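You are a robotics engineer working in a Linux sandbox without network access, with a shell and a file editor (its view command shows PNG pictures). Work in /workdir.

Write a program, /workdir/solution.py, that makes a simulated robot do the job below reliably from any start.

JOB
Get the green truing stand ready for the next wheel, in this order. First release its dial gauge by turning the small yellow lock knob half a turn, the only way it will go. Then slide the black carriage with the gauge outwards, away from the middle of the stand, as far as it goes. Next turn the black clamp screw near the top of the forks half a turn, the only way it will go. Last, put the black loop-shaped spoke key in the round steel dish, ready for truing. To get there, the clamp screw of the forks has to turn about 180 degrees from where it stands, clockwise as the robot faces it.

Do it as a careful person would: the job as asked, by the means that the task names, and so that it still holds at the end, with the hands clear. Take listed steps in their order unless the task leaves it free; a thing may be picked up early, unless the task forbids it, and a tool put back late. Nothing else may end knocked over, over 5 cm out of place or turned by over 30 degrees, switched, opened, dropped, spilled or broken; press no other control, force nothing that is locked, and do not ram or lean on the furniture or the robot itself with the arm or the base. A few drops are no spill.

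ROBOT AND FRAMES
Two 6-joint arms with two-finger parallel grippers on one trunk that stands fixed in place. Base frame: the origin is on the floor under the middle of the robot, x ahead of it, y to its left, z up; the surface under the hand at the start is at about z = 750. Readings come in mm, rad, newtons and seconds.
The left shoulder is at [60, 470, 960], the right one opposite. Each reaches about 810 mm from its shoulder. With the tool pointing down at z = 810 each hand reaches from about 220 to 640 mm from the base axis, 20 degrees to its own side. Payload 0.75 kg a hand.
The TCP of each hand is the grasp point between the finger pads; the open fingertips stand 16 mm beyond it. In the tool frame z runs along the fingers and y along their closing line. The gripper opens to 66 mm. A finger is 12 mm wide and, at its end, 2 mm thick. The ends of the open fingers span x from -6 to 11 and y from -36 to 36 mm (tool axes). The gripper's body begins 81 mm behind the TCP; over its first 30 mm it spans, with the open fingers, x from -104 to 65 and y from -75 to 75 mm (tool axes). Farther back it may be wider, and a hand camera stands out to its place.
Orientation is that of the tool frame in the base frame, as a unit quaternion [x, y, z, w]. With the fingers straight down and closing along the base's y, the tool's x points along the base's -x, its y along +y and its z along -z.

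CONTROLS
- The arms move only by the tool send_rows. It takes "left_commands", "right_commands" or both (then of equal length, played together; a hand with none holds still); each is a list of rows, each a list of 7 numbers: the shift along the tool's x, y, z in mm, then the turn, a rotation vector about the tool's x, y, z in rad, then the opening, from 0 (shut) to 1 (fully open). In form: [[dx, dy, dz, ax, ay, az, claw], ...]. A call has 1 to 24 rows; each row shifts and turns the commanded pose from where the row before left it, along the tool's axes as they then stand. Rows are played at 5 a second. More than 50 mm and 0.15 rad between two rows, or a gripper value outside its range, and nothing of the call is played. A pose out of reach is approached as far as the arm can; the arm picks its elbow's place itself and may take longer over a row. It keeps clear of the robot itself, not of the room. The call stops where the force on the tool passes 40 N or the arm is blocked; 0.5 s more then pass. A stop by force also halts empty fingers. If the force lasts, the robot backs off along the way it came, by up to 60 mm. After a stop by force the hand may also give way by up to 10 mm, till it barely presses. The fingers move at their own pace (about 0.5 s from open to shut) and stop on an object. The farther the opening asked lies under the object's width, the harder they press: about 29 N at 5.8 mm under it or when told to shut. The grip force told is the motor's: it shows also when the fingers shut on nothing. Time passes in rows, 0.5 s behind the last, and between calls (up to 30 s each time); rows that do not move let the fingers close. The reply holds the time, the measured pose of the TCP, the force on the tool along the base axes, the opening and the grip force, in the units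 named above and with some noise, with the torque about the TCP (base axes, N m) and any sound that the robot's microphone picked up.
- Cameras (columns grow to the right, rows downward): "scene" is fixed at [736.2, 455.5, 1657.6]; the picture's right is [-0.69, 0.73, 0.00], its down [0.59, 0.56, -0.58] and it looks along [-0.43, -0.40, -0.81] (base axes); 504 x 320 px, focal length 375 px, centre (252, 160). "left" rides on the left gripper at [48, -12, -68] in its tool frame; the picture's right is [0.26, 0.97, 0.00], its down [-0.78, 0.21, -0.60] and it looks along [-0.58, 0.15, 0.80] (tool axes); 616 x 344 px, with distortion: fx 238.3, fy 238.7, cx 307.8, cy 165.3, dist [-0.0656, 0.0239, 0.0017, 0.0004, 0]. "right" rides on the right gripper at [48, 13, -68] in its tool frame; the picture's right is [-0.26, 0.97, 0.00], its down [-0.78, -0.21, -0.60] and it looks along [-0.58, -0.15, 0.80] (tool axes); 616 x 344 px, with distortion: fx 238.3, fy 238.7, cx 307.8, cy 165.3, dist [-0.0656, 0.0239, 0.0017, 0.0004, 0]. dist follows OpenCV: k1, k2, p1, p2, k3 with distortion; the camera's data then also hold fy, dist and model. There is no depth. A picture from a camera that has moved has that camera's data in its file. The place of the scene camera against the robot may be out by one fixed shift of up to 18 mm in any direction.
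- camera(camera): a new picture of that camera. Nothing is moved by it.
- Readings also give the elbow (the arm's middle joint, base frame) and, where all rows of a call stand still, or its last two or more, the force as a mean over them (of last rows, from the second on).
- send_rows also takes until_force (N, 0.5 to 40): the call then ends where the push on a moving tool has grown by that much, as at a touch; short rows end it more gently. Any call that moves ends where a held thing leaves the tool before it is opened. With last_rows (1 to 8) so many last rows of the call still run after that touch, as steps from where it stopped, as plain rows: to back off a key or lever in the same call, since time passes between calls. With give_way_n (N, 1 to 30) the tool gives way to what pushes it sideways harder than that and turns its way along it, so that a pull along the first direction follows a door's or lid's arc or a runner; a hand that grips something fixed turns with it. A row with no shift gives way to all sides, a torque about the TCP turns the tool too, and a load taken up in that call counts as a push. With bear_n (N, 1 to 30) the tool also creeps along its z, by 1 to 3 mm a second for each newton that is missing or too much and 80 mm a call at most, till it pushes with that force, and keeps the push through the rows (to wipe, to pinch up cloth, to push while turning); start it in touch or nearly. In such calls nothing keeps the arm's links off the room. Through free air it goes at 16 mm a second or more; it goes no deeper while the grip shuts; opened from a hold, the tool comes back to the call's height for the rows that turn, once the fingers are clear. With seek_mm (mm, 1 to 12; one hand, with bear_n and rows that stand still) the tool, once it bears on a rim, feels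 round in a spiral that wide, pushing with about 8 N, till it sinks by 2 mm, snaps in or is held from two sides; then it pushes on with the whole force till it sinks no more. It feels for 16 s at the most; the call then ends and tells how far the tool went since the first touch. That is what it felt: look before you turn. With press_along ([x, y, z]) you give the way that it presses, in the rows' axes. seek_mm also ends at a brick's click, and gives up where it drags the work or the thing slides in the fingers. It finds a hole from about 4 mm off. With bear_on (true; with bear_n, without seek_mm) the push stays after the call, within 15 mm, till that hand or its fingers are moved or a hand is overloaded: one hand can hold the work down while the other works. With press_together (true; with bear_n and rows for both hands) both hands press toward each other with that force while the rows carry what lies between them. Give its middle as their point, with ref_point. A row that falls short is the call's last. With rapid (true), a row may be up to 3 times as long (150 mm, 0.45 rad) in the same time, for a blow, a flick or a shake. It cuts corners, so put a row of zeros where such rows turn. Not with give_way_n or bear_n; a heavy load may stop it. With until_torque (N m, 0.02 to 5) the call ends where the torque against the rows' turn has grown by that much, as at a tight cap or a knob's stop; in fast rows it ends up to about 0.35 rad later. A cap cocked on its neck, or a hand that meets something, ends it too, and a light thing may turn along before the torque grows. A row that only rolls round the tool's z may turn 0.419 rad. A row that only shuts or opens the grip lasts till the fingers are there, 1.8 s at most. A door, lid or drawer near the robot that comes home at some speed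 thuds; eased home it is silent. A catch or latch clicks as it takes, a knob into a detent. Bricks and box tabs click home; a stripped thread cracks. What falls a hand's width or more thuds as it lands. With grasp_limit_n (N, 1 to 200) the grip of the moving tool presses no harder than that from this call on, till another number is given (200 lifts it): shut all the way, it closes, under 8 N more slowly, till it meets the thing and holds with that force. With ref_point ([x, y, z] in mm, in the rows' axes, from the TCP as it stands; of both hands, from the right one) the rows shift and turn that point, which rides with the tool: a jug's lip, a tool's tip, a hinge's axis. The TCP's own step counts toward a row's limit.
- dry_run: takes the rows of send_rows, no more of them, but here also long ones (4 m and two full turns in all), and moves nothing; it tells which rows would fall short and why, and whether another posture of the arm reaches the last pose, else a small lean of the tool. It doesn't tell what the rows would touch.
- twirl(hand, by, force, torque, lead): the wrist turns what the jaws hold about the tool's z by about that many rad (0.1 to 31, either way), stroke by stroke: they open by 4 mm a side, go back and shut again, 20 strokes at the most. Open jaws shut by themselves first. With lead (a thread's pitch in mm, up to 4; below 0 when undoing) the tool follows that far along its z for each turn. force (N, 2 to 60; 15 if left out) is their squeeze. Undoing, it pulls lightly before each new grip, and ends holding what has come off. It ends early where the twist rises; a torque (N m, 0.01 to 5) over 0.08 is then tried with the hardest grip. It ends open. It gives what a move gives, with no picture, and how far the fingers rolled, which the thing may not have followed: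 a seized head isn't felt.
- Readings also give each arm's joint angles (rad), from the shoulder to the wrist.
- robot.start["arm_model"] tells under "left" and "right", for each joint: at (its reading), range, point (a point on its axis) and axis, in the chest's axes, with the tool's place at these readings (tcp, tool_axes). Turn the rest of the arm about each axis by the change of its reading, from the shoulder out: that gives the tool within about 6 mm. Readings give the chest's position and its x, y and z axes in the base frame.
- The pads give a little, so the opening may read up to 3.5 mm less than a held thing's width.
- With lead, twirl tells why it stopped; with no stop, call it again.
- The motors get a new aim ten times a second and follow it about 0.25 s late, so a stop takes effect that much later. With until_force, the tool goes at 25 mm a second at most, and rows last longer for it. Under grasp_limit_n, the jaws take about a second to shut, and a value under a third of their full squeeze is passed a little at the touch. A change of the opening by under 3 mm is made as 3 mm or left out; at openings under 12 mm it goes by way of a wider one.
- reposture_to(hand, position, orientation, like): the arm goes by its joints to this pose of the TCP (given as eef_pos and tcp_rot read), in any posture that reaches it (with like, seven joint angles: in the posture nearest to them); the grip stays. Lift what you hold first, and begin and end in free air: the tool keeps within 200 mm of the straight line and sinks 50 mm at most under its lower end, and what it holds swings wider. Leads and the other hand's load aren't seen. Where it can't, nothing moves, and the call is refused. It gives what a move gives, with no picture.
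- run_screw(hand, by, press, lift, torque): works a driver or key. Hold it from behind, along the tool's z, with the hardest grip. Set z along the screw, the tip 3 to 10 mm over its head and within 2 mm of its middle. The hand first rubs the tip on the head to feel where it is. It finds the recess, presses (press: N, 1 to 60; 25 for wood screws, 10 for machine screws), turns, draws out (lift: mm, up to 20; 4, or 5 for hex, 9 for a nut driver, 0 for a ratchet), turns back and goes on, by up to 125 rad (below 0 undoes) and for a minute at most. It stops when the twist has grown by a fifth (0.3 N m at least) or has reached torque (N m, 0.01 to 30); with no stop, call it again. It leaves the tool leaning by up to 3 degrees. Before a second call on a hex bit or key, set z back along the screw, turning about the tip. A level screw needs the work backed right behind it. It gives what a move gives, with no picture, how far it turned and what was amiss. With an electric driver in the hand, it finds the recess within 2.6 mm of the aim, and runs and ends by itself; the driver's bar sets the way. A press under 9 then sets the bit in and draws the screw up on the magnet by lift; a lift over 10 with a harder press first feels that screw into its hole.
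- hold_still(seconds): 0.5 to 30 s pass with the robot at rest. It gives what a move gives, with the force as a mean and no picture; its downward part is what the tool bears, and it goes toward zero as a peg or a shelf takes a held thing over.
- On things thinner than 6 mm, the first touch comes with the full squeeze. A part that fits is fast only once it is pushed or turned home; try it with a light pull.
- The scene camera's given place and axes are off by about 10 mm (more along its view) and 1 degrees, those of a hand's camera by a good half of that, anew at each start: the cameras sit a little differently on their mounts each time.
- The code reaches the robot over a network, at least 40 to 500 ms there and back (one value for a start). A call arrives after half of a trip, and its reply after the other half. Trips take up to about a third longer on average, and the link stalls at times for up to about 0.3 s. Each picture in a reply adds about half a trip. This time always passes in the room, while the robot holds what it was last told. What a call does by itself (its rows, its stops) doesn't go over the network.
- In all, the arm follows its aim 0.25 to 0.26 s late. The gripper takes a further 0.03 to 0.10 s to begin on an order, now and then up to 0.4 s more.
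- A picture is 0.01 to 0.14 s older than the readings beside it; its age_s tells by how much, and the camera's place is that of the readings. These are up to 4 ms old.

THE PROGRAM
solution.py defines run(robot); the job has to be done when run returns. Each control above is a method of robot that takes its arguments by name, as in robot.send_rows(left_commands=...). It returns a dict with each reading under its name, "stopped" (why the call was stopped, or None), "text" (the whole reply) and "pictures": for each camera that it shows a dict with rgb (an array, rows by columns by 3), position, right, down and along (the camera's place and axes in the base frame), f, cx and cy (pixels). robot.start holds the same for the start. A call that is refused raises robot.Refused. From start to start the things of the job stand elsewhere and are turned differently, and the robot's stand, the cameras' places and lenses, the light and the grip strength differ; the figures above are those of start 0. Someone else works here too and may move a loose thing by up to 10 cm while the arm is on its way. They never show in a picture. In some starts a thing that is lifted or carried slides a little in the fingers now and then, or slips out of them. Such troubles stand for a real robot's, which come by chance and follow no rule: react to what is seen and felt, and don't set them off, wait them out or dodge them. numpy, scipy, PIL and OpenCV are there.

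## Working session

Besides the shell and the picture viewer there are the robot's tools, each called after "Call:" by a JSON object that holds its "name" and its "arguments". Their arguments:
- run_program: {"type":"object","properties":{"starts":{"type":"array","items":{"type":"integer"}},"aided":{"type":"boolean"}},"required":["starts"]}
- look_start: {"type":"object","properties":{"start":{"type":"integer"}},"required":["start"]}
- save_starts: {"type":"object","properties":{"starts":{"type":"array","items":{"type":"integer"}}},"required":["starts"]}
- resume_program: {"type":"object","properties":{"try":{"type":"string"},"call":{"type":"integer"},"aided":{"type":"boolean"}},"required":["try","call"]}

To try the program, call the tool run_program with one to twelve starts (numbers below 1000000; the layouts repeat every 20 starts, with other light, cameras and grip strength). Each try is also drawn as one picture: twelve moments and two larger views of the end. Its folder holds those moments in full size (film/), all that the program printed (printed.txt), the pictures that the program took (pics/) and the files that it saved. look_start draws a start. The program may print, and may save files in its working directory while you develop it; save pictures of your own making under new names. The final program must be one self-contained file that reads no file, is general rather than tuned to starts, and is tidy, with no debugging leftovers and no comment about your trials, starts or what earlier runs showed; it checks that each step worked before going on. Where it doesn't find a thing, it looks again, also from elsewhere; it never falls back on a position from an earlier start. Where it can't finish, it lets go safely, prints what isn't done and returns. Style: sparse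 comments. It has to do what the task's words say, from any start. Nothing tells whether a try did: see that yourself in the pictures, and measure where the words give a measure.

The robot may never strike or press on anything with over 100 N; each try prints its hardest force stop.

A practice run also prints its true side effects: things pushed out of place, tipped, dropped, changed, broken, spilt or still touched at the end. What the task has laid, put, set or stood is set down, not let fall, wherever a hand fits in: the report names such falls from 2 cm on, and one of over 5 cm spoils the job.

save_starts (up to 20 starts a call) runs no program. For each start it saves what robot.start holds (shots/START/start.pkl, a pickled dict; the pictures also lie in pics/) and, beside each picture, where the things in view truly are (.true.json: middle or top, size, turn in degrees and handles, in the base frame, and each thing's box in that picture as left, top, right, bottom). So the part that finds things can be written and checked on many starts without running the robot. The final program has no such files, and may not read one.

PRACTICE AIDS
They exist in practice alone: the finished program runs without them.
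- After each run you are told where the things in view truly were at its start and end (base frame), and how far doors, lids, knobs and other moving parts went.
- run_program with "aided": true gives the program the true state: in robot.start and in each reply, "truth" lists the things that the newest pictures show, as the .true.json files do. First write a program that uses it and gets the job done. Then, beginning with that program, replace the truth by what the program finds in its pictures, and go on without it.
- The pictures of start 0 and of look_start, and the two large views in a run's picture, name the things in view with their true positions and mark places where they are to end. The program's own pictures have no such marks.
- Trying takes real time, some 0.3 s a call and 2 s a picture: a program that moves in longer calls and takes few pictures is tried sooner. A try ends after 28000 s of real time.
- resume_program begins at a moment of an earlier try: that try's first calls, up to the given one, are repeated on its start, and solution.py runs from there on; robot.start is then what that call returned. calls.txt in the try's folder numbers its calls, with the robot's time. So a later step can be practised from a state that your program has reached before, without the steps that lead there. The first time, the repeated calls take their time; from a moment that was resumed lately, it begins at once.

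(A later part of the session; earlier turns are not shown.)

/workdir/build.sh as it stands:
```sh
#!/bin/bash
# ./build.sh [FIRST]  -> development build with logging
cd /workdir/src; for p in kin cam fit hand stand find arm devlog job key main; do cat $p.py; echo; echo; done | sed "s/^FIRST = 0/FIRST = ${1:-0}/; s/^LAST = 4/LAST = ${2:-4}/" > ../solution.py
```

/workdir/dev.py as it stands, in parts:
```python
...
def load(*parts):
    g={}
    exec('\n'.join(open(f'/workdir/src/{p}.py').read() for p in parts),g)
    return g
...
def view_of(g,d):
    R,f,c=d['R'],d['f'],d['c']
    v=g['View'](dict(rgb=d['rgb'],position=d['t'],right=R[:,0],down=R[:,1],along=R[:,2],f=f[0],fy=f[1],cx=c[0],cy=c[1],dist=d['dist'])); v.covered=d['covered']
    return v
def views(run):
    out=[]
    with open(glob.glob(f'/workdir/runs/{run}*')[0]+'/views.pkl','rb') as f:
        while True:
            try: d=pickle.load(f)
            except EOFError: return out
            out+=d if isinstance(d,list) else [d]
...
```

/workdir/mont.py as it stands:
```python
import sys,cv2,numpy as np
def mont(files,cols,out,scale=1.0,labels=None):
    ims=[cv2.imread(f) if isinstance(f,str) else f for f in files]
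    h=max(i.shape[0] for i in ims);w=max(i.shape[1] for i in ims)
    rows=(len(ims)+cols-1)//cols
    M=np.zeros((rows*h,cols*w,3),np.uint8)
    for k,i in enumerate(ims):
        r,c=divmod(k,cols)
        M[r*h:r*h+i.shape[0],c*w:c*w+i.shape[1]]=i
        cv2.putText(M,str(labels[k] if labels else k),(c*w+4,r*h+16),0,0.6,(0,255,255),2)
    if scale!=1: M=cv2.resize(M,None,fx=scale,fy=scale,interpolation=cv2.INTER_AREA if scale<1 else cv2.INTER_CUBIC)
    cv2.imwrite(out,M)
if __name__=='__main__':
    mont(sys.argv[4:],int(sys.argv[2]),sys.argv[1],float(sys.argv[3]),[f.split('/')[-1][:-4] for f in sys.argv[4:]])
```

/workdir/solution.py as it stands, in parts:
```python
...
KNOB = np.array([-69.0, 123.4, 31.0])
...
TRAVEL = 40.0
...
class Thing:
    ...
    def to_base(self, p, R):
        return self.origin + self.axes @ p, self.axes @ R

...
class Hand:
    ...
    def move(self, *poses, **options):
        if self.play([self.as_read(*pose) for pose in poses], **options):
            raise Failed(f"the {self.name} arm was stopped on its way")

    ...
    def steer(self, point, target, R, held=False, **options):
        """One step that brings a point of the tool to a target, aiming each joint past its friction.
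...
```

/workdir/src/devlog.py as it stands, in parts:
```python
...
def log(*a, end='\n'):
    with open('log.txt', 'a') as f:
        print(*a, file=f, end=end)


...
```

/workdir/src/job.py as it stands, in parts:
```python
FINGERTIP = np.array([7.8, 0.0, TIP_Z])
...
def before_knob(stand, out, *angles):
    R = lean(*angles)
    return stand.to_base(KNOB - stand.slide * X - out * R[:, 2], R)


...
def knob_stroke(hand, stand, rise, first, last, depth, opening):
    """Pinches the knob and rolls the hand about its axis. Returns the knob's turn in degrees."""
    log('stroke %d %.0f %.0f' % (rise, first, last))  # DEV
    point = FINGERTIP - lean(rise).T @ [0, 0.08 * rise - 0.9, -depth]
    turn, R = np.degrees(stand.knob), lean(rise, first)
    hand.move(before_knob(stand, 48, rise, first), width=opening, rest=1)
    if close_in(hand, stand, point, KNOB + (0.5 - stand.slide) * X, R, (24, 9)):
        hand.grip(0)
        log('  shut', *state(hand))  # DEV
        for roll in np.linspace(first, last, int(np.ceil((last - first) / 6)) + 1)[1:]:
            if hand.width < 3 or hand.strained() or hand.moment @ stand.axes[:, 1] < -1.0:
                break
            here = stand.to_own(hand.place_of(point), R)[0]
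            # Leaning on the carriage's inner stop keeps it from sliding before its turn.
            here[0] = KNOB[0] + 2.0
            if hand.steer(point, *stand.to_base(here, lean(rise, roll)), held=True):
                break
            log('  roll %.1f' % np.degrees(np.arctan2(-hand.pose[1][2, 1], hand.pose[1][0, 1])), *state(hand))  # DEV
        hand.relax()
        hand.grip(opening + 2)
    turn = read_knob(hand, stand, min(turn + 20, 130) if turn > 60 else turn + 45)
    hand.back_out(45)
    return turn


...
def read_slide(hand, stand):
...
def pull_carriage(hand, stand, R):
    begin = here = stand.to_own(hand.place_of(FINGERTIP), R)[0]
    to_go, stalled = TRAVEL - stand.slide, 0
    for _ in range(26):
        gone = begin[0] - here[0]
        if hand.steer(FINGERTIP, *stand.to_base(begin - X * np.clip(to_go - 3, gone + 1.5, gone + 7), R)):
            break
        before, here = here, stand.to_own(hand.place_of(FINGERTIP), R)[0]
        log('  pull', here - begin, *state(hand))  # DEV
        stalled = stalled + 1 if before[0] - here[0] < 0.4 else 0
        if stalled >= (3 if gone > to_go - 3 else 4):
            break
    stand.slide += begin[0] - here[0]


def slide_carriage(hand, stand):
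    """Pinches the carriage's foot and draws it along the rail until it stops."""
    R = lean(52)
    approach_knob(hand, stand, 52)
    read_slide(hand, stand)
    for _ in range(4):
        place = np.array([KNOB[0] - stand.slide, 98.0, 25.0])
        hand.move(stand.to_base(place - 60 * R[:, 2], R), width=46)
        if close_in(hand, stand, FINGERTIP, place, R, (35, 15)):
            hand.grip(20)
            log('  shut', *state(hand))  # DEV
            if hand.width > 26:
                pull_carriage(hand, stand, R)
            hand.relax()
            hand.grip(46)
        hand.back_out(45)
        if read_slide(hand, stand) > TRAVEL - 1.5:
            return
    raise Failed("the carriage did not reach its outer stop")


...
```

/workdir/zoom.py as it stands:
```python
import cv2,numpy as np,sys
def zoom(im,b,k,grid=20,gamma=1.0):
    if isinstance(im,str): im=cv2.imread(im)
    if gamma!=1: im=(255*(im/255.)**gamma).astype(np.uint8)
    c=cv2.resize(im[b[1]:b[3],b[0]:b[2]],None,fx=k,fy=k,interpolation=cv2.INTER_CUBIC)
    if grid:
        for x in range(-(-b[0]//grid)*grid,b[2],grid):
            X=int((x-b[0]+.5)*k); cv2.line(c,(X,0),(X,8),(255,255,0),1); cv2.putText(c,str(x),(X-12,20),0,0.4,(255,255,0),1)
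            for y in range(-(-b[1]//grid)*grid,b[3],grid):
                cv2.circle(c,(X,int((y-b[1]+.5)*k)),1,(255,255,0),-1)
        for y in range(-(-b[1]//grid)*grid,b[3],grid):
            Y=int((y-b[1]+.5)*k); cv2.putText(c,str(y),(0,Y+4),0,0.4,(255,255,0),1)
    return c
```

```bash
cd /workdir && python - <<'E'
p='src/job.py'; s=open(p).read()
s=s.replace('''    hand.move(before_knob(stand, 48, rise, first), width=opening, rest=1)
''','''    hand.move(before_knob(stand, 48, rise, first), width=opening, rest=1)
    if turn > 70:
        read_slide(hand, stand)
''')
s=s.replace('''            # Leaning on the carriage's inner stop keeps it from sliding before its turn.
            here[0] = KNOB[0] + 2.0
''','''            # The carriage comes free part way; a light push towards its inner stop keeps it home.
            here[0] += np.clip(KNOB[0] + 2.0 - here[0], 1.2, 4.0)
''')
s=s.replace('''        if hand.steer(FINGERTIP, *stand.to_base(begin - X * np.clip(to_go - 3, gone + 1.5, gone + 7), R)):
''','''        step = np.clip(to_go - 3 - gone, 1.5 + 0.7 * stalled, 7)
        if hand.steer(FINGERTIP, *stand.to_base(begin - (gone + step) * X, R)):
''')
s=s.replace('''    for _ in range(4):
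        place = np.array([KNOB[0] - stand.slide, 98.0, 25.0])''','''    for slack in (0.8, 1.2, 1.5, 1.5):
        place = np.array([KNOB[0] - stand.slide, 98.0, 25.0])''')
s=s.replace("> TRAVEL - 1.5:","> TRAVEL - slack:")
open(p,'w').write(s)
E
./build.sh 0 2; python -m py_compile solution.py && echo ok
```

```text
ok
```

Call:
{"name": "run_program", "arguments": {"starts": [1011,1015,65], "aided": true}}

```text
start 1011: the program ran to its end; ended at 270 s after 169 calls; force stops 0; side effects: none; picture: runs/030_start1011/film.png
truly, at the start (base frame, mm): lock knob of the gauge middle [431.0, -42.0, 781.0], turned to 180.0 degrees (shut 0.0, open 180.0); gauge carriage middle [431.0, -77.0, 837.0], slid to 0.0 (shut 0.0, open 40.0); clamp screw of the forks middle [395.0, -200.0, 940.0], turned to 0.0 degrees (shut 0.0, open 1080.0); spoke key middle [335.0, 78.0, 754.0], turned 135.0 degrees; steel parts dish middle [530.0, 117.0, 771.0], turned -172.0 degrees; moving fork middle [437.0, -200.0, 954.0], slid to 0.0 (shut 0.0, open 7.0); gauge plunger middle [483.0, -79.0, 863.0], slid to -0.0 (shut 0.0, open 8.0); truing stand middle [500.0, -165.0, 879.0], turned 180.0 degrees
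truly, at the end (base frame, mm): lock knob of the gauge middle [391.0, -42.0, 781.0], turned to 0.0 degrees (shut 0.0, open 180.0); gauge carriage middle [391.0, -77.0, 837.0], slid to 40.0 (shut 0.0, open 40.0); clamp screw of the forks middle [395.0, -200.0, 940.0], turned to 0.0 degrees (shut 0.0, open 1080.0); spoke key middle [335.0, 78.0, 754.0], turned 135.0 degrees; steel parts dish middle [530.0, 117.0, 771.0], turned -172.0 degrees; moving fork middle [437.0, -200.0, 954.0], slid to 0.0 (shut 0.0, open 7.0); gauge needle middle [391.0, -68.0, 867.0], turned to -0.0 degrees (shut -5.0, open 600.0); gauge plunger middle [443.0, -79.0, 863.0], slid to -0.0 (shut 0.0, open 8.0); truing stand middle [500.0, -165.0, 879.0], turned 180.0 degrees
truly, parts that move: lock knob of the gauge turns from 0 (shut) to 180 (open) degrees: 180 at the start, -0 to 180 on the way, 0 at the end; gauge carriage slides from 0 (shut) to 40 (open) mm: 0 at the start, 0 to 40 on the way, 40 at the end; clamp screw of the forks turns from 0 (shut) to 1080 (open) degrees: 0 at the start, 0 to 0 on the way, 0 at the end; moving fork slides from 0 (shut) to 7 (open) mm: 0 at the start, 0 to 0 on the way, 0 at the end; gauge plunger slides from 0 (shut) to 8 (open) mm: -0 at the start, -0 to -0 on the way, -0 at the end; gauge needle turns from -5 (shut) to 600 (open) degrees: -0 at the start, -0 to -0 on the way, -0 at the end

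start 1015: the program ran to its end; ended at 276 s after 171 calls; force stops 0; side effects: none; picture: runs/030_start1015/film.png
truly, at the start (base frame, mm): lock knob of the gauge middle [431.0, 58.0, 781.0], turned to 180.0 degrees (shut 0.0, open 180.0); gauge carriage middle [431.0, 23.0, 837.0], slid to 0.0 (shut 0.0, open 40.0); clamp screw of the forks middle [395.0, -100.0, 940.0], turned to 0.0 degrees (shut 0.0, open 1080.0); spoke key middle [234.0, 114.0, 754.0], turned -123.0 degrees; steel parts dish middle [576.0, 283.0, 771.0], turned -69.0 degrees; moving fork middle [437.0, -100.0, 954.0], slid to 0.0 (shut 0.0, open 7.0); gauge plunger middle [483.0, 21.0, 863.0], slid to -0.0 (shut 0.0, open 8.0); truing stand middle [500.0, -65.0, 879.0], turned 180.0 degrees
truly, at the end (base frame, mm): lock knob of the gauge middle [391.0, 58.0, 781.0], turned to 0.0 degrees (shut 0.0, open 180.0); gauge carriage middle [391.0, 23.0, 837.0], slid to 40.0 (shut 0.0, open 40.0); clamp screw of the forks middle [395.0, -100.0, 940.0], turned to 0.0 degrees (shut 0.0, open 1080.0); spoke key middle [234.0, 114.0, 754.0], turned -123.0 degrees; steel parts dish middle [576.0, 283.0, 771.0], turned -69.0 degrees; moving fork middle [437.0, -100.0, 954.0], slid to 0.0 (shut 0.0, open 7.0); gauge needle middle [391.0, 32.0, 867.0], turned to -0.0 degrees (shut -5.0, open 600.0); gauge plunger middle [443.0, 21.0, 863.0], slid to -0.0 (shut 0.0, open 8.0); truing stand middle [500.0, -65.0, 879.0], turned 180.0 degrees; spoke 2 anticlockwise of the valve hole middle [627.0, -517.0, 862.0], turned to -0.0 degrees (shut 0.0, open 25.0); spoke 4 anticlockwise of the valve hole middle [628.0, -533.0, 867.0], turned to -0.0 degrees (shut 0.0, open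 25.0)
truly, parts that move: lock knob of the gauge turns from 0 (shut) to 180 (open) degrees: 180 at the start, -0 to 180 on the way, 0 at the end; gauge carriage slides from 0 (shut) to 40 (open) mm: 0 at the start, 0 to 40 on the way, 40 at the end; clamp screw of the forks turns from 0 (shut) to 1080 (open) degrees: 0 at the start, 0 to 0 on the way, 0 at the end; moving fork slides from 0 (shut) to 7 (open) mm: 0 at the start, 0 to 0 on the way, 0 at the end; gauge plunger slides from 0 (shut) to 8 (open) mm: -0 at the start, -0 to -0 on the way, -0 at the end; spoke 28 anticlockwise of the valve hole turns from 0 (shut) to 25 (open) degrees: -0 at the start, -0 to -0 on the way, -0 at the end; spoke 4 anticlockwise of the valve hole turns from 0 (shut) to 25 (open) degrees: -0 at the start, -0 to -0 on the way, -0 at the end; gauge needle turns from -5 (shut) to 600 (open) degrees: -0 at the start, -0 to -0 on the way, -0 at the end

start 65: the program ran to its end; ended at 280 s after 174 calls; force stops 0; side effects: none; picture: runs/030_start65/film.png
truly, at the start (base frame, mm): lock knob of the gauge middle [431.0, -42.0, 781.0], turned to 180.0 degrees (shut 0.0, open 180.0); gauge carriage middle [431.0, -77.0, 837.0], slid to 0.0 (shut 0.0, open 40.0); clamp screw of the forks middle [395.0, -200.0, 940.0], turned to 0.0 degrees (shut 0.0, open 1080.0); spoke key middle [238.0, 87.0, 754.0], turned -142.0 degrees; steel parts dish middle [476.0, 256.0, 771.0], turned 126.0 degrees; moving fork middle [437.0, -200.0, 954.0], slid to 0.0 (shut 0.0, open 7.0); gauge plunger middle [483.0, -79.0, 863.0], slid to -0.0 (shut 0.0, open 8.0); truing stand middle [500.0, -165.0, 879.0], turned 180.0 degrees
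truly, at the end (base frame, mm): lock knob of the gauge middle [391.0, -42.0, 781.0], turned to 0.0 degrees (shut 0.0, open 180.0); gauge carriage middle [391.0, -77.0, 837.0], slid to 40.0 (shut 0.0, open 40.0); clamp screw of the forks middle [395.0, -200.0, 940.0], turned to 0.0 degrees (shut 0.0, open 1080.0); spoke key middle [238.0, 87.0, 754.0], turned -142.0 degrees; steel parts dish middle [476.0, 256.0, 771.0], turned 126.0 degrees; moving fork middle [437.0, -200.0, 954.0], slid to 0.0 (shut 0.0, open 7.0); gauge needle middle [391.0, -68.0, 867.0], turned to -0.0 degrees (shut -5.0, open 600.0); gauge plunger middle [443.0, -79.0, 863.0], slid to -0.0 (shut 0.0, open 8.0); truing stand middle [500.0, -165.0, 879.0], turned 180.0 degrees
truly, parts that move: lock knob of the gauge turns from 0 (shut) to 180 (open) degrees: 180 at the start, -0 to 180 on the way, 0 at the end; gauge carriage slides from 0 (shut) to 40 (open) mm: 0 at the start, 0 to 40 on the way, 40 at the end; clamp screw of the forks turns from 0 (shut) to 1080 (open) degrees: 0 at the start, 0 to 0 on the way, 0 at the end; moving fork slides from 0 (shut) to 7 (open) mm: 0 at the start, 0 to 0 on the way, 0 at the end; gauge plunger slides from 0 (shut) to 8 (open) mm: -0 at the start, -0 to -0 on the way, -0 at the end; gauge needle turns from -5 (shut) to 600 (open) degrees: -0 at the start, -0 to -0 on the way, -0 at the end
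```

```bash
cd /workdir && for s in 1011 1015 65; do echo "#### $s"; grep -E "SETBACK|Failed|STOP|NOT in|stroke|knob [0-9-]|slide [0-9-]" runs/030_start$s/log.txt | sed 's/^ *//; s/true//; s/  */ /g; s/ (0\.[0-9]*)//; s/ 0\. *\]/]/' | cut -c1-40 | tr '\n' '|' | cut -c1-800; echo; echo "max F: $(grep -E 'roll|pull' runs/030_start$s/log.txt | sed 's/.*\] \([0-9]*\) w.*/\1/' | sort -n | tail -1)  min sight: $(grep -o 'sight 0\.[0-9]*' runs/030_start$s/log.txt | sort | head -1)"; done; grep -n "SLIP" src/*.py | cut -c1-140
```

```text
#### 1011
knob -0.1 [0. 0.]|stroke 51 -20 21|knob 38.1 [38.2 -0.]|stroke 51 -20 21|knob 111.7 [111.3 0.]|stroke 76 -60 -47|slide -0.1 [111.3 0.]|knob 123.1 [123.9 0.]|stroke 76 -58 -34|slide 0.1 [123.9 0.]|knob 137.6 [137.6 -0.]|stroke 65 -43 -21|slide 0.0 [137.6 -0.]|knob 160.0 [160.2 0.3]|stroke 51 -20 4|slide 0.6 [160.2 0.3]|knob 180.1 [180. -0.]|slide 0.5 [180. -0.]|slide 40.1 [180. 40.]|

max F: 31  min sight: sight 0.55
#### 1015
knob -0.5 [0. 0.]|stroke 58 -20 21|knob 37.8 [38.1 -0.]|stroke 58 -20 21|knob 113.0 [111.3 0.]|stroke 76 -59 -34|slide 0.3 [111.3 0.]|knob 129.3 [130.5 -0.]|stroke 76 -58 -34|slide -0.0 [130.5 -0.]|knob 144.4 [145.1 -0.]|stroke 65 -37 -21|slide -0.1 [145.1 -0.]|knob 153.9 [154.5 -0.]|stroke 58 -20 10|slide 0.3 [154.5 -0.]|knob 180.0 [180. -0.]|slide 0.5 [180. -0.]|slide 40.0 [180. 40.]|

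max F: 31  min sight: sight 0.55
#### 65
knob 0.1 [0. 0.]|stroke 51 -20 21|knob 39.6 [39.5 0.]|stroke 51 -20 21|knob 112.1 [109.8 0.]|stroke 76 -60 -47|slide -0.8 [109.8 0.]|knob 122.1 [122.5 0.]|stroke 76 -58 -34|slide -0.1 [122.5 0.]|knob 140.3 [140.4 0.]|stroke 65 -41 -21|slide -0.2 [140.4 0.]|knob 161.7 [162. 3.3]|stroke 51 -18 4|slide 3.7 [162. 3.3]|knob 179.6 [180. 2.5]|slide 2.8 [180. 2.5]|slide 39.4 [180. 40.]|

max F: 27  min sight: sight 0.51
src/devlog.py:4:SLIP = []
src/key.py:194:        if SLIP and share >= SLIP[0]: log('  SLIP', SLIP.pop(0)); hand.grip(20); hand.grip(0); continue  # DEV
```

```bash
cd /workdir && ./build.sh 3 4 && sed -i 's/^SLIP = \[\]/SLIP = [0.4, 0.7]/' solution.py && grep -n "^SLIP\|^FIRST" solution.py && python -m py_compile solution.py
```

```text
875:FIRST = 3
877:SLIP = [0.4, 0.7]
```

Call:
{"name": "run_program", "arguments": {"starts": [1002,1011,1007,1018], "aided": true}}

```text
start 1002: the program ran to its end; ended at 239 s after 142 calls; force stops 0; side effects: none; picture: runs/031_start1002/film.png
truly, at the start (base frame, mm): lock knob of the gauge middle [431.0, 58.0, 781.0], turned to 180.0 degrees (shut 0.0, open 180.0); gauge carriage middle [431.0, 23.0, 837.0], slid to 0.0 (shut 0.0, open 40.0); clamp screw of the forks middle [395.0, -100.0, 940.0], turned to 0.0 degrees (shut 0.0, open 1080.0); spoke key middle [262.0, 229.0, 754.0], turned 26.0 degrees; steel parts dish middle [562.0, 280.0, 771.0], turned -26.0 degrees; moving fork middle [437.0, -100.0, 954.0], slid to 0.0 (shut 0.0, open 7.0); gauge needle middle [431.0, 32.0, 867.0], turned to -0.0 degrees (shut -5.0, open 600.0); gauge plunger middle [483.0, 21.0, 863.0], slid to -0.0 (shut 0.0, open 8.0); truing stand middle [500.0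, -65.0, 879.0], turned 180.0 degrees
truly, at the end (base frame, mm): lock knob of the gauge middle [431.0, 58.0, 781.0], turned to 180.0 degrees (shut 0.0, open 180.0); gauge carriage middle [431.0, 23.0, 837.0], slid to 0.0 (shut 0.0, open 40.0); clamp screw of the forks middle [395.0, -100.0, 940.0], turned to 0.0 degrees (shut 0.0, open 1080.0); spoke key middle [559.0, 282.0, 768.0], turned -22.0 degrees; steel parts dish middle [562.0, 279.0, 771.0], turned -26.0 degrees; moving fork middle [437.0, -100.0, 954.0], slid to 0.0 (shut 0.0, open 7.0); truing stand middle [500.0, -65.0, 879.0], turned 180.0 degrees; spoke 2 anticlockwise of the valve hole middle [627.0, -517.0, 862.0], turned to -0.0 degrees (shut 0.0, open 25.0); spoke 4 anticlockwise of the valve hole middle [628.0, -533.0, 867.0], turned to -0.0 degrees (shut 0.0, open 25.0); spoke 28 anticlockwise of the valve hole middle [653.0, -461.0, 846.0], turned to -0.0 degrees (shut 0.0, open 25.0); spoke 1 anticlockwise of the valve hole middle [633.0, -481.0, 825.0], turned to -0.0 degrees (shut 0.0, open 25.0)
truly, parts that move: lock knob of the gauge turns from 0 (shut) to 180 (open) degrees: 180 at the start, 180 to 180 on the way, 180 at the end; gauge carriage slides from 0 (shut) to 40 (open) mm: 0 at the start, 0 to 0 on the way, 0 at the end; clamp screw of the forks turns from 0 (shut) to 1080 (open) degrees: 0 at the start, 0 to 0 on the way, 0 at the end; moving fork slides from 0 (shut) to 7 (open) mm: 0 at the start, 0 to 0 on the way, 0 at the end; gauge needle turns from -5 (shut) to 600 (open) degrees: -0 at the start, -0 to -0 on the way, -0 at the end; gauge plunger slides from 0 (shut) to 8 (open) mm: -0 at the start, -0 to -0 on the way, -0 at the end; spoke 2 anticlockwise of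 the valve hole turns from 0 (shut) to 25 (open) degrees: -0 at the start, -0 to -0 on the way, -0 at the end; spoke 4 anticlockwise of the valve hole turns from 0 (shut) to 25 (open) degrees: -0 at the start, -0 to -0 on the way, -0 at the end

start 1011: the program ran to its end; ended at 245 s after 185 calls; force stops 0; side effects: spoke key was let fall 2 cm into its place; picture: runs/031_start1011/film.png
truly, at the start (base frame, mm): lock knob of the gauge middle [431.0, -42.0, 781.0], turned to 180.0 degrees (shut 0.0, open 180.0); gauge carriage middle [431.0, -77.0, 837.0], slid to 0.0 (shut 0.0, open 40.0); clamp screw of the forks middle [395.0, -200.0, 940.0], turned to 0.0 degrees (shut 0.0, open 1080.0); spoke key middle [335.0, 78.0, 754.0], turned 135.0 degrees; steel parts dish middle [530.0, 117.0, 771.0], turned -172.0 degrees; moving fork middle [437.0, -200.0, 954.0], slid to 0.0 (shut 0.0, open 7.0); gauge plunger middle [483.0, -79.0, 863.0], slid to -0.0 (shut 0.0, open 8.0); truing stand middle [500.0, -165.0, 879.0], turned 180.0 degrees
truly, at the end (base frame, mm): lock knob of the gauge middle [431.0, -42.0, 781.0], turned to 180.0 degrees (shut 0.0, open 180.0); gauge carriage middle [431.0, -77.0, 837.0], slid to 0.0 (shut 0.0, open 40.0); clamp screw of the forks middle [395.0, -200.0, 940.0], turned to 0.0 degrees (shut 0.0, open 1080.0); spoke key middle [478.0, 117.0, 781.0], turned 138.0 degrees; steel parts dish middle [530.0, 117.0, 771.0], turned -172.0 degrees; moving fork middle [437.0, -200.0, 954.0], slid to 0.0 (shut 0.0, open 7.0); gauge plunger middle [483.0, -79.0, 863.0], slid to -0.0 (shut 0.0, open 8.0); truing stand middle [500.0, -165.0, 879.0], turned 180.0 degrees
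truly, parts that move: lock knob of the gauge turns from 0 (shut) to 180 (open) degrees: 180 at the start, 180 to 180 on the way, 180 at the end; gauge carriage slides from 0 (shut) to 40 (open) mm: 0 at the start, 0 to 0 on the way, 0 at the end; clamp screw of the forks turns from 0 (shut) to 1080 (open) degrees: 0 at the start, 0 to 0 on the way, 0 at the end; moving fork slides from 0 (shut) to 7 (open) mm: 0 at the start, 0 to 0 on the way, 0 at the end; gauge plunger slides from 0 (shut) to 8 (open) mm: -0 at the start, -0 to -0 on the way, -0 at the end; gauge needle turns from -5 (shut) to 600 (open) degrees: -0 at the start, -0 to -0 on the way, -0 at the end
Stopped, as the spoke key was not found. Not done: put the spoke key in the dish.

start 1007: the program ran to its end; ended at 232 s after 134 calls; force stops 0; side effects: none; picture: runs/031_start1007/film.png
truly, at the start (base frame, mm): lock knob of the gauge middle [431.0, 58.0, 781.0], turned to 180.0 degrees (shut 0.0, open 180.0); gauge carriage middle [431.0, 23.0, 837.0], slid to 0.0 (shut 0.0, open 40.0); clamp screw of the forks middle [395.0, -100.0, 940.0], turned to 0.0 degrees (shut 0.0, open 1080.0); spoke key middle [307.0, 60.0, 754.0], turned -140.0 degrees; steel parts dish middle [555.0, 324.0, 771.0], turned -165.0 degrees; moving fork middle [437.0, -100.0, 954.0], slid to 0.0 (shut 0.0, open 7.0); gauge plunger middle [483.0, 21.0, 863.0], slid to -0.0 (shut 0.0, open 8.0); truing stand middle [500.0, -65.0, 879.0], turned -180.0 degrees
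truly, at the end (base frame, mm): lock knob of the gauge middle [431.0, 58.0, 781.0], turned to 180.0 degrees (shut 0.0, open 180.0); gauge carriage middle [431.0, 23.0, 837.0], slid to 0.0 (shut 0.0, open 40.0); clamp screw of the forks middle [395.0, -100.0, 940.0], turned to 0.0 degrees (shut 0.0, open 1080.0); spoke key middle [549.0, 326.0, 769.0], turned -47.0 degrees; steel parts dish middle [555.0, 324.0, 771.0], turned -165.0 degrees; moving fork middle [437.0, -100.0, 954.0], slid to 0.0 (shut 0.0, open 7.0); gauge plunger middle [483.0, 21.0, 863.0], slid to -0.0 (shut 0.0, open 8.0); truing stand middle [500.0, -65.0, 879.0], turned -180.0 degrees; spoke 2 anticlockwise of the valve hole middle [627.0, -517.0, 862.0], turned to -0.0 degrees (shut 0.0, open 25.0); spoke 4 anticlockwise of the valve hole middle [628.0, -532.0, 867.0], turned to -0.0 degrees (shut 0.0, open 25.0); spoke 28 anticlockwise of the valve hole middle [653.0, -460.0, 846.0], turned to -0.0 degrees (shut 0.0, open 25.0)
truly, parts that move: lock knob of the gauge turns from 0 (shut) to 180 (open) degrees: 180 at the start, 180 to 180 on the way, 180 at the end; gauge carriage slides from 0 (shut) to 40 (open) mm: 0 at the start, 0 to 0 on the way, 0 at the end; clamp screw of the forks turns from 0 (shut) to 1080 (open) degrees: 0 at the start, 0 to 0 on the way, 0 at the end; moving fork slides from 0 (shut) to 7 (open) mm: 0 at the start, 0 to 0 on the way, 0 at the end; gauge plunger slides from 0 (shut) to 8 (open) mm: -0 at the start, -0 to -0 on the way, -0 at the end; gauge needle turns from -5 (shut) to 600 (open) degrees: -0 at the start, -0 to -0 on the way, -0 at the end; spoke 2 anticlockwise of the valve hole turns from 0 (shut) to 25 (open) degrees: -0 at the start, -0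 to -0 on the way, -0 at the end; spoke 4 anticlockwise of the valve hole turns from 0 (shut) to 25 (open) degrees: -0 at the start, -0 to -0 on the way, -0 at the end

start 1018: the program ran to its end; ended at 217 s after 144 calls; force stops 0; side effects: none; picture: runs/031_start1018/film.png
truly, at the start (base frame, mm): lock knob of the gauge middle [481.0, 8.0, 781.0], turned to 180.0 degrees (shut 0.0, open 180.0); gauge carriage middle [481.0, -27.0, 837.0], slid to 0.0 (shut 0.0, open 40.0); clamp screw of the forks middle [445.0, -150.0, 940.0], turned to 0.0 degrees (shut 0.0, open 1080.0); spoke key middle [294.0, 78.0, 754.0], turned -154.0 degrees; steel parts dish middle [601.0, 258.0, 771.0], turned -26.0 degrees; moving fork middle [487.0, -150.0, 954.0], slid to 0.0 (shut 0.0, open 7.0); gauge plunger middle [533.0, -29.0, 863.0], slid to -0.0 (shut 0.0, open 8.0); truing stand middle [550.0, -115.0, 879.0], turned 180.0 degrees
truly, at the end (base frame, mm): lock knob of the gauge middle [481.0, 8.0, 781.0], turned to 180.0 degrees (shut 0.0, open 180.0); gauge carriage middle [481.0, -27.0, 837.0], slid to 0.0 (shut 0.0, open 40.0); clamp screw of the forks middle [445.0, -150.0, 940.0], turned to 0.0 degrees (shut 0.0, open 1080.0); spoke key middle [600.0, 258.0, 769.0], turned 146.0 degrees; steel parts dish middle [600.0, 258.0, 771.0], turned -25.0 degrees; moving fork middle [487.0, -150.0, 954.0], slid to 0.0 (shut 0.0, open 7.0); truing stand middle [550.0, -115.0, 879.0], turned 180.0 degrees
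truly, parts that move: lock knob of the gauge turns from 0 (shut) to 180 (open) degrees: 180 at the start, 180 to 180 on the way, 180 at the end; gauge carriage slides from 0 (shut) to 40 (open) mm: 0 at the start, 0 to 0 on the way, 0 at the end; clamp screw of the forks turns from 0 (shut) to 1080 (open) degrees: 0 at the start, 0 to 0 on the way, 0 at the end; moving fork slides from 0 (shut) to 7 (open) mm: 0 at the start, 0 to 0 on the way, 0 at the end; gauge plunger slides from 0 (shut) to 8 (open) mm: -0 at the start, -0 to -0 on the way, -0 at the end; gauge needle turns from -5 (shut) to 600 (open) degrees: -0 at the start, -0 to -0 on the way, -0 at the end
```

```bash
cd /workdir; for s in 1011 1002; do echo "## $s"; grep -E "SLIP|spot|pick|release|lifted|Failed" runs/031_start$s/log.txt | grep -v "raise\|File" | sed 's/^ *//; s/  */ /g' | cut -c1-48 | uniq -c | sed 's/^ *1 //' | head -24 | tr '\n' '|'; echo; done; python - <<'E'
import dev,cv2,numpy as np
V=[d for d in dev.views('031_start1011') if d['tag']=='spot']
print(len(V),[ ('K' if 'keys' in d['finder'] else 'D') for d in V])
ims=[V[i]['rgb'][...,::-1] for i in (8,9)]
cv2.imwrite('v/a.png',np.hstack(ims))
E
```

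```text
## 1011
spot Dish 0.96 0.74 [528.4 113.6 750. ] -0 [-1.4|spot Key 0.80 0.60 [334.7 72.5 750. ] 135 [-1.5 |pick (array([ -6. , -18.3, 0. ]), 3.141592653589|spot Key 0.82 0.54 [332. 72.4 750. ] 134 [-1.7 -|spot Key 0.78 0.52 [331.1 72.9 750. ] 131 [-1.9 |lifted [ 1.3 -1.1 17.1] lag [ 3 -1 13] F [ 6 -8 |SLIP 0.4|spot Dish 0.94 0.74 [527.4 113.6 750. ] -0 [-1.7|spot Key 0.76 0.53 [379.5 84.4 750. ] 141 [-1.8 |pick (array([ -6. , -18.3, 0. ]), 3.141592653589|spot Key 0.80 0.56 [378.2 83.6 750. ] 134 [-2. -|spot Key 0.75 0.56 [377.2 83.9 750. ] 135 [-2.2 |lifted [-2. 5.3 6.2] lag [ 8 -7 26] F [-1 1 -8] |SLIP 0.7|spot Dish 0.92 0.68 [530. 115.3 750. ] 0 [-1.3 0|      8 not spotted|<run_path>.Failed: the spoke key was not found|spot Dish 0.93 0.69 [530. 114.9 750. ] -0 [-1.3 |      7 not spotted|<run_path>.Failed: the spoke key was not found|spot Dish 0.93 0.70 [528.5 113.6 750. ] 0 [-1.5 |      8 not spotted|<run_path>.Failed: the spoke key was not found|
## 1002
spot Dish 0.95 0.73 [562.4 278. 750. ] -0 [-0.3 |spot Key 0.85 0.56 [264.3 224.4 750. ] 23 [-0.2 |pick (array([-6. , 18.3, 0. ]), 0.0, 0) 73.35011|spot Key 0.86 0.62 [263.9 224.6 750. ] 25 [-0.2 |spot Key 0.85 0.61 [263.3 224.9 750. ] 25 [-0.2 |lifted [ 2.1 -1.7 18.6] lag [-1 -1 5] F [ 6 -8 -|SLIP 0.4|spot Dish 0.94 0.72 [562. 277.5 750. ] -0 [-0.3 |spot Key 0.89 0.59 [366.5 240.3 750. ] 9 [-0.3 -|pick (array([-6. , 18.3, 0. ]), 0.0, 0) 45.81292|spot Key 0.91 0.64 [365.1 240.3 750. ] 10 [-0.3 |spot Key 0.88 0.69 [364.7 241. 750. ] 10 [-0.2 -|lifted [-2.1 1.8 11.3] lag [ 8 -4 16] F [ 4 -4 -|SLIP 0.7|spot Dish 0.94 0.73 [561.5 278.4 750. ] -0 [-0.4|spot Key 0.84 0.51 [460.5 262.4 750. ] 7 [-0.4 -|pick (array([-6. , 18.3, 0. ]), 0.0, 0) 34.21763|spot Key 0.91 0.64 [459.1 261.7 750. ] 3 [-0.4 -|spot Key 0.91 0.65 [459.1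 262.1 750. ] 4 [-0.4 -|lifted [-4. 2.1 7.4] lag [10 -2 22] F [ 4 -3 -10|spot Dish 0.59 0.73 [562.4 277.1 750. ] -0 [-0.3|release lag [-1 0 -3] F [ 6 -4 13] 14 w 4.8|spot Dish 0.94 0.73 [561.3 276.7 750. ] 0 [-0.3 |
34 ['D', 'K', 'K', 'K', 'D', 'K', 'K', 'K', 'D', 'K', 'K', 'K', 'K', 'K', 'K', 'K', 'K', 'D', 'K', 'K', 'K', 'K', 'K', 'K', 'K', 'D', 'K', 'K', 'K', 'K', 'K', 'K', 'K', 'K']
```

View /workdir/v/a.png

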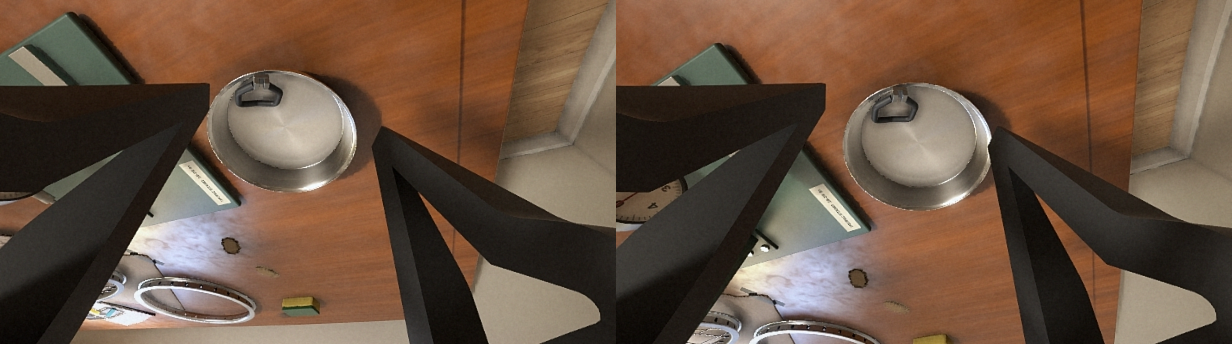

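```bash
cd /workdir && cat > t56.py <<'E'
import dev,numpy as np,glob
from multiprocessing import Pool
from functools import partial
g=dev.load('kin','cam','fit','hand','stand','find')
def one(a):
    run,i,d=a
    v=dev.view_of(g,d)
    c=g['dishes_in'](v,d['near'],170)
    if not c or c[0].score<.8: return None
    dish=c[0]; t,R,fit=g['fit_thing'](v,dish,np.array([1.5,1.5,6.]),7.); v.t,v.R=t,R
    k=d['truth'].get('spoke key',{}); m=k.get('middle')
    out=[]
    for h in (18,28):
        plan=g['Plan'](v,h,dish.origin,g['DISH_RADIUS']+15,1.5)
        keys=g['loops_in'](plan,g['wire_marks'](partial(plan.furrow,np.log(plan.rgb.mean(-1)),7)))
        ks=[(q.score,np.linalg.norm(q.origin-dish.origin)) for q in keys if np.linalg.norm(q.origin-dish.origin)<58]
        out+=list(max(ks,default=(0,0)))
    return run,i,m is not None and m[2]>760 and np.linalg.norm(np.array(m[:2])-dish.origin[:2])<65,*out
items=[(r[5:],i,d) for p in ('023','024','027','031') for r in sorted(glob.glob(f'runs/{p}*')) for i,d in enumerate(dev.views(r[5:])) if d['tag']=='spot' and 'dishes' in d['finder']]
with Pool(8) as p: out=[x for x in p.map(one,items) if x]
for inn in (True,False):
    o=[x for x in out if x[2]==inn]; o.sort(key=lambda x:max(x[3],x[5])*(1 if inn else -1))
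    print(inn,len(o),[(x[0][9:],x[1],'%.2f@%.0f %.2f@%.0f'%x[3:]) for x in o[:6]])
E
OMP_NUM_THREADS=1 python t56.py
```

```text
True 0 []
False 57 [('1018', 19, '0.96@9 0.95@17'), ('78', 7, '0.94@6 0.95@10'), ('79', 7, '0.93@6 0.80@12'), ('50', 18, '0.92@6 0.83@10'), ('77', 7, '0.92@4 0.81@11'), ('1013', 18, '0.92@11 0.81@12')]
```

```bash
cd /workdir && cat >> t56.py <<'E'
print(np.round(sorted(x[3] for x in out),2)); print([(x[1],'%.2f@%.0f %.2f@%.0f'%x[3:]) for x in out if x[0]=='031_start1011'])
E
OMP_NUM_THREADS=1 python t56.py | tail -3
```

```text
[0.   0.   0.   0.   0.   0.   0.   0.   0.   0.   0.   0.   0.   0.   0.   0.   0.   0.2  0.26 0.26 0.27 0.27 0.28 0.28 0.29 0.3  0.3  0.3  0.3  0.31 0.32
 0.41 0.42 0.44 0.8  0.81 0.81 0.82 0.82 0.82 0.82 0.83 0.83 0.84 0.85 0.86 0.87 0.89 0.89 0.9  0.91 0.92 0.92 0.92 0.93 0.94 0.96]
[(1, '0.28@51 0.29@52'), (6, '0.30@49 0.30@52'), (10, '0.42@54 0.38@56'), (21, '0.44@53 0.37@56'), (31, '0.41@53 0.42@56')]
```

```bash
cd /workdir; python final.py && cp solution.py final_032.py && python -m py_compile solution.py && diff final_025.py solution.py; grep -c -i -E "DEV|SLIP\b|truth|pickle|open\(" solution.py
```

```text
unused []
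undefined ['why']
1375 lines; longest 120
878,879c878,881
<         fit = PoseFit(*guess, 3.5, 12.0).solve(200, 8, 3) if wide else PoseFit(*guess, 1.0, 3.0).solve(60, 4)
<         view.R, view.t, score = fit
---
>         near = PoseFit(*guess, 1.0, 3.0).solve(60, 4)
>         far = PoseFit(*guess, 3.5, 12.0).solve(200, 8, 3) if wide or near[2] < 0.66 else near
>         wide = wide or far[2] > near[2] + 0.03
>         view.R, view.t, score = far if wide else near
937a940,941
>     if turn > 70:
>         read_slide(hand, stand)
944,945c948,949
<             # Leaning on the carriage's inner stop keeps it from sliding before its turn.
<             here[0] = KNOB[0] + 2.0
---
>             # The carriage comes free part way; a light push towards its inner stop keeps it home.
>             here[0] += np.clip(KNOB[0] + 2.0 - here[0], 1.2, 4.0)
968c972
<         if sideways != ((98 if upright else 106) < turn < 154):
---
>         if sideways != ((98 if upright else 106) < turn < 152):
973,974c977,978
<         upright = not sideways and 25 <= turn < 154
<         if sideways:
---
>         upright = not sideways and 25 <= turn < 152
>         if sideways and turn < 131:
976a981,982
>         elif sideways:
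>             turn = knob_stroke(hand, stand, 65, min(turn - 181, -36), -21, 6, 31)
1004c1010,1011
<         if hand.steer(FINGERTIP, *stand.to_base(begin - X * np.clip(to_go - 3, gone + 1.5, gone + 7), R)):
---
>         step = np.clip(to_go - 3 - gone, 1.5 + 0.7 * stalled, 7)
>         if hand.steer(FINGERTIP, *stand.to_base(begin - (gone + step) * X, R)):
1008c1015
<         if stalled >= (2 if gone > to_go - 3 else 4):
---
>         if stalled >= (3 if gone > to_go - 3 else 4):
1018c1025
<     for _ in range(4):
---
>     for slack in (0.8, 1.2, 1.5, 1.5):
1028c1035
<         if read_slide(hand, stand) > TRAVEL - 1.5:
---
>         if read_slide(hand, stand) > TRAVEL - slack:
1265c1272
<         if hand.steer(stop.tip, stop.place, stop.R):
---
>         if hand.steer(stop.tip, stop.place, stop.R) and holds_key(hand):
0
```

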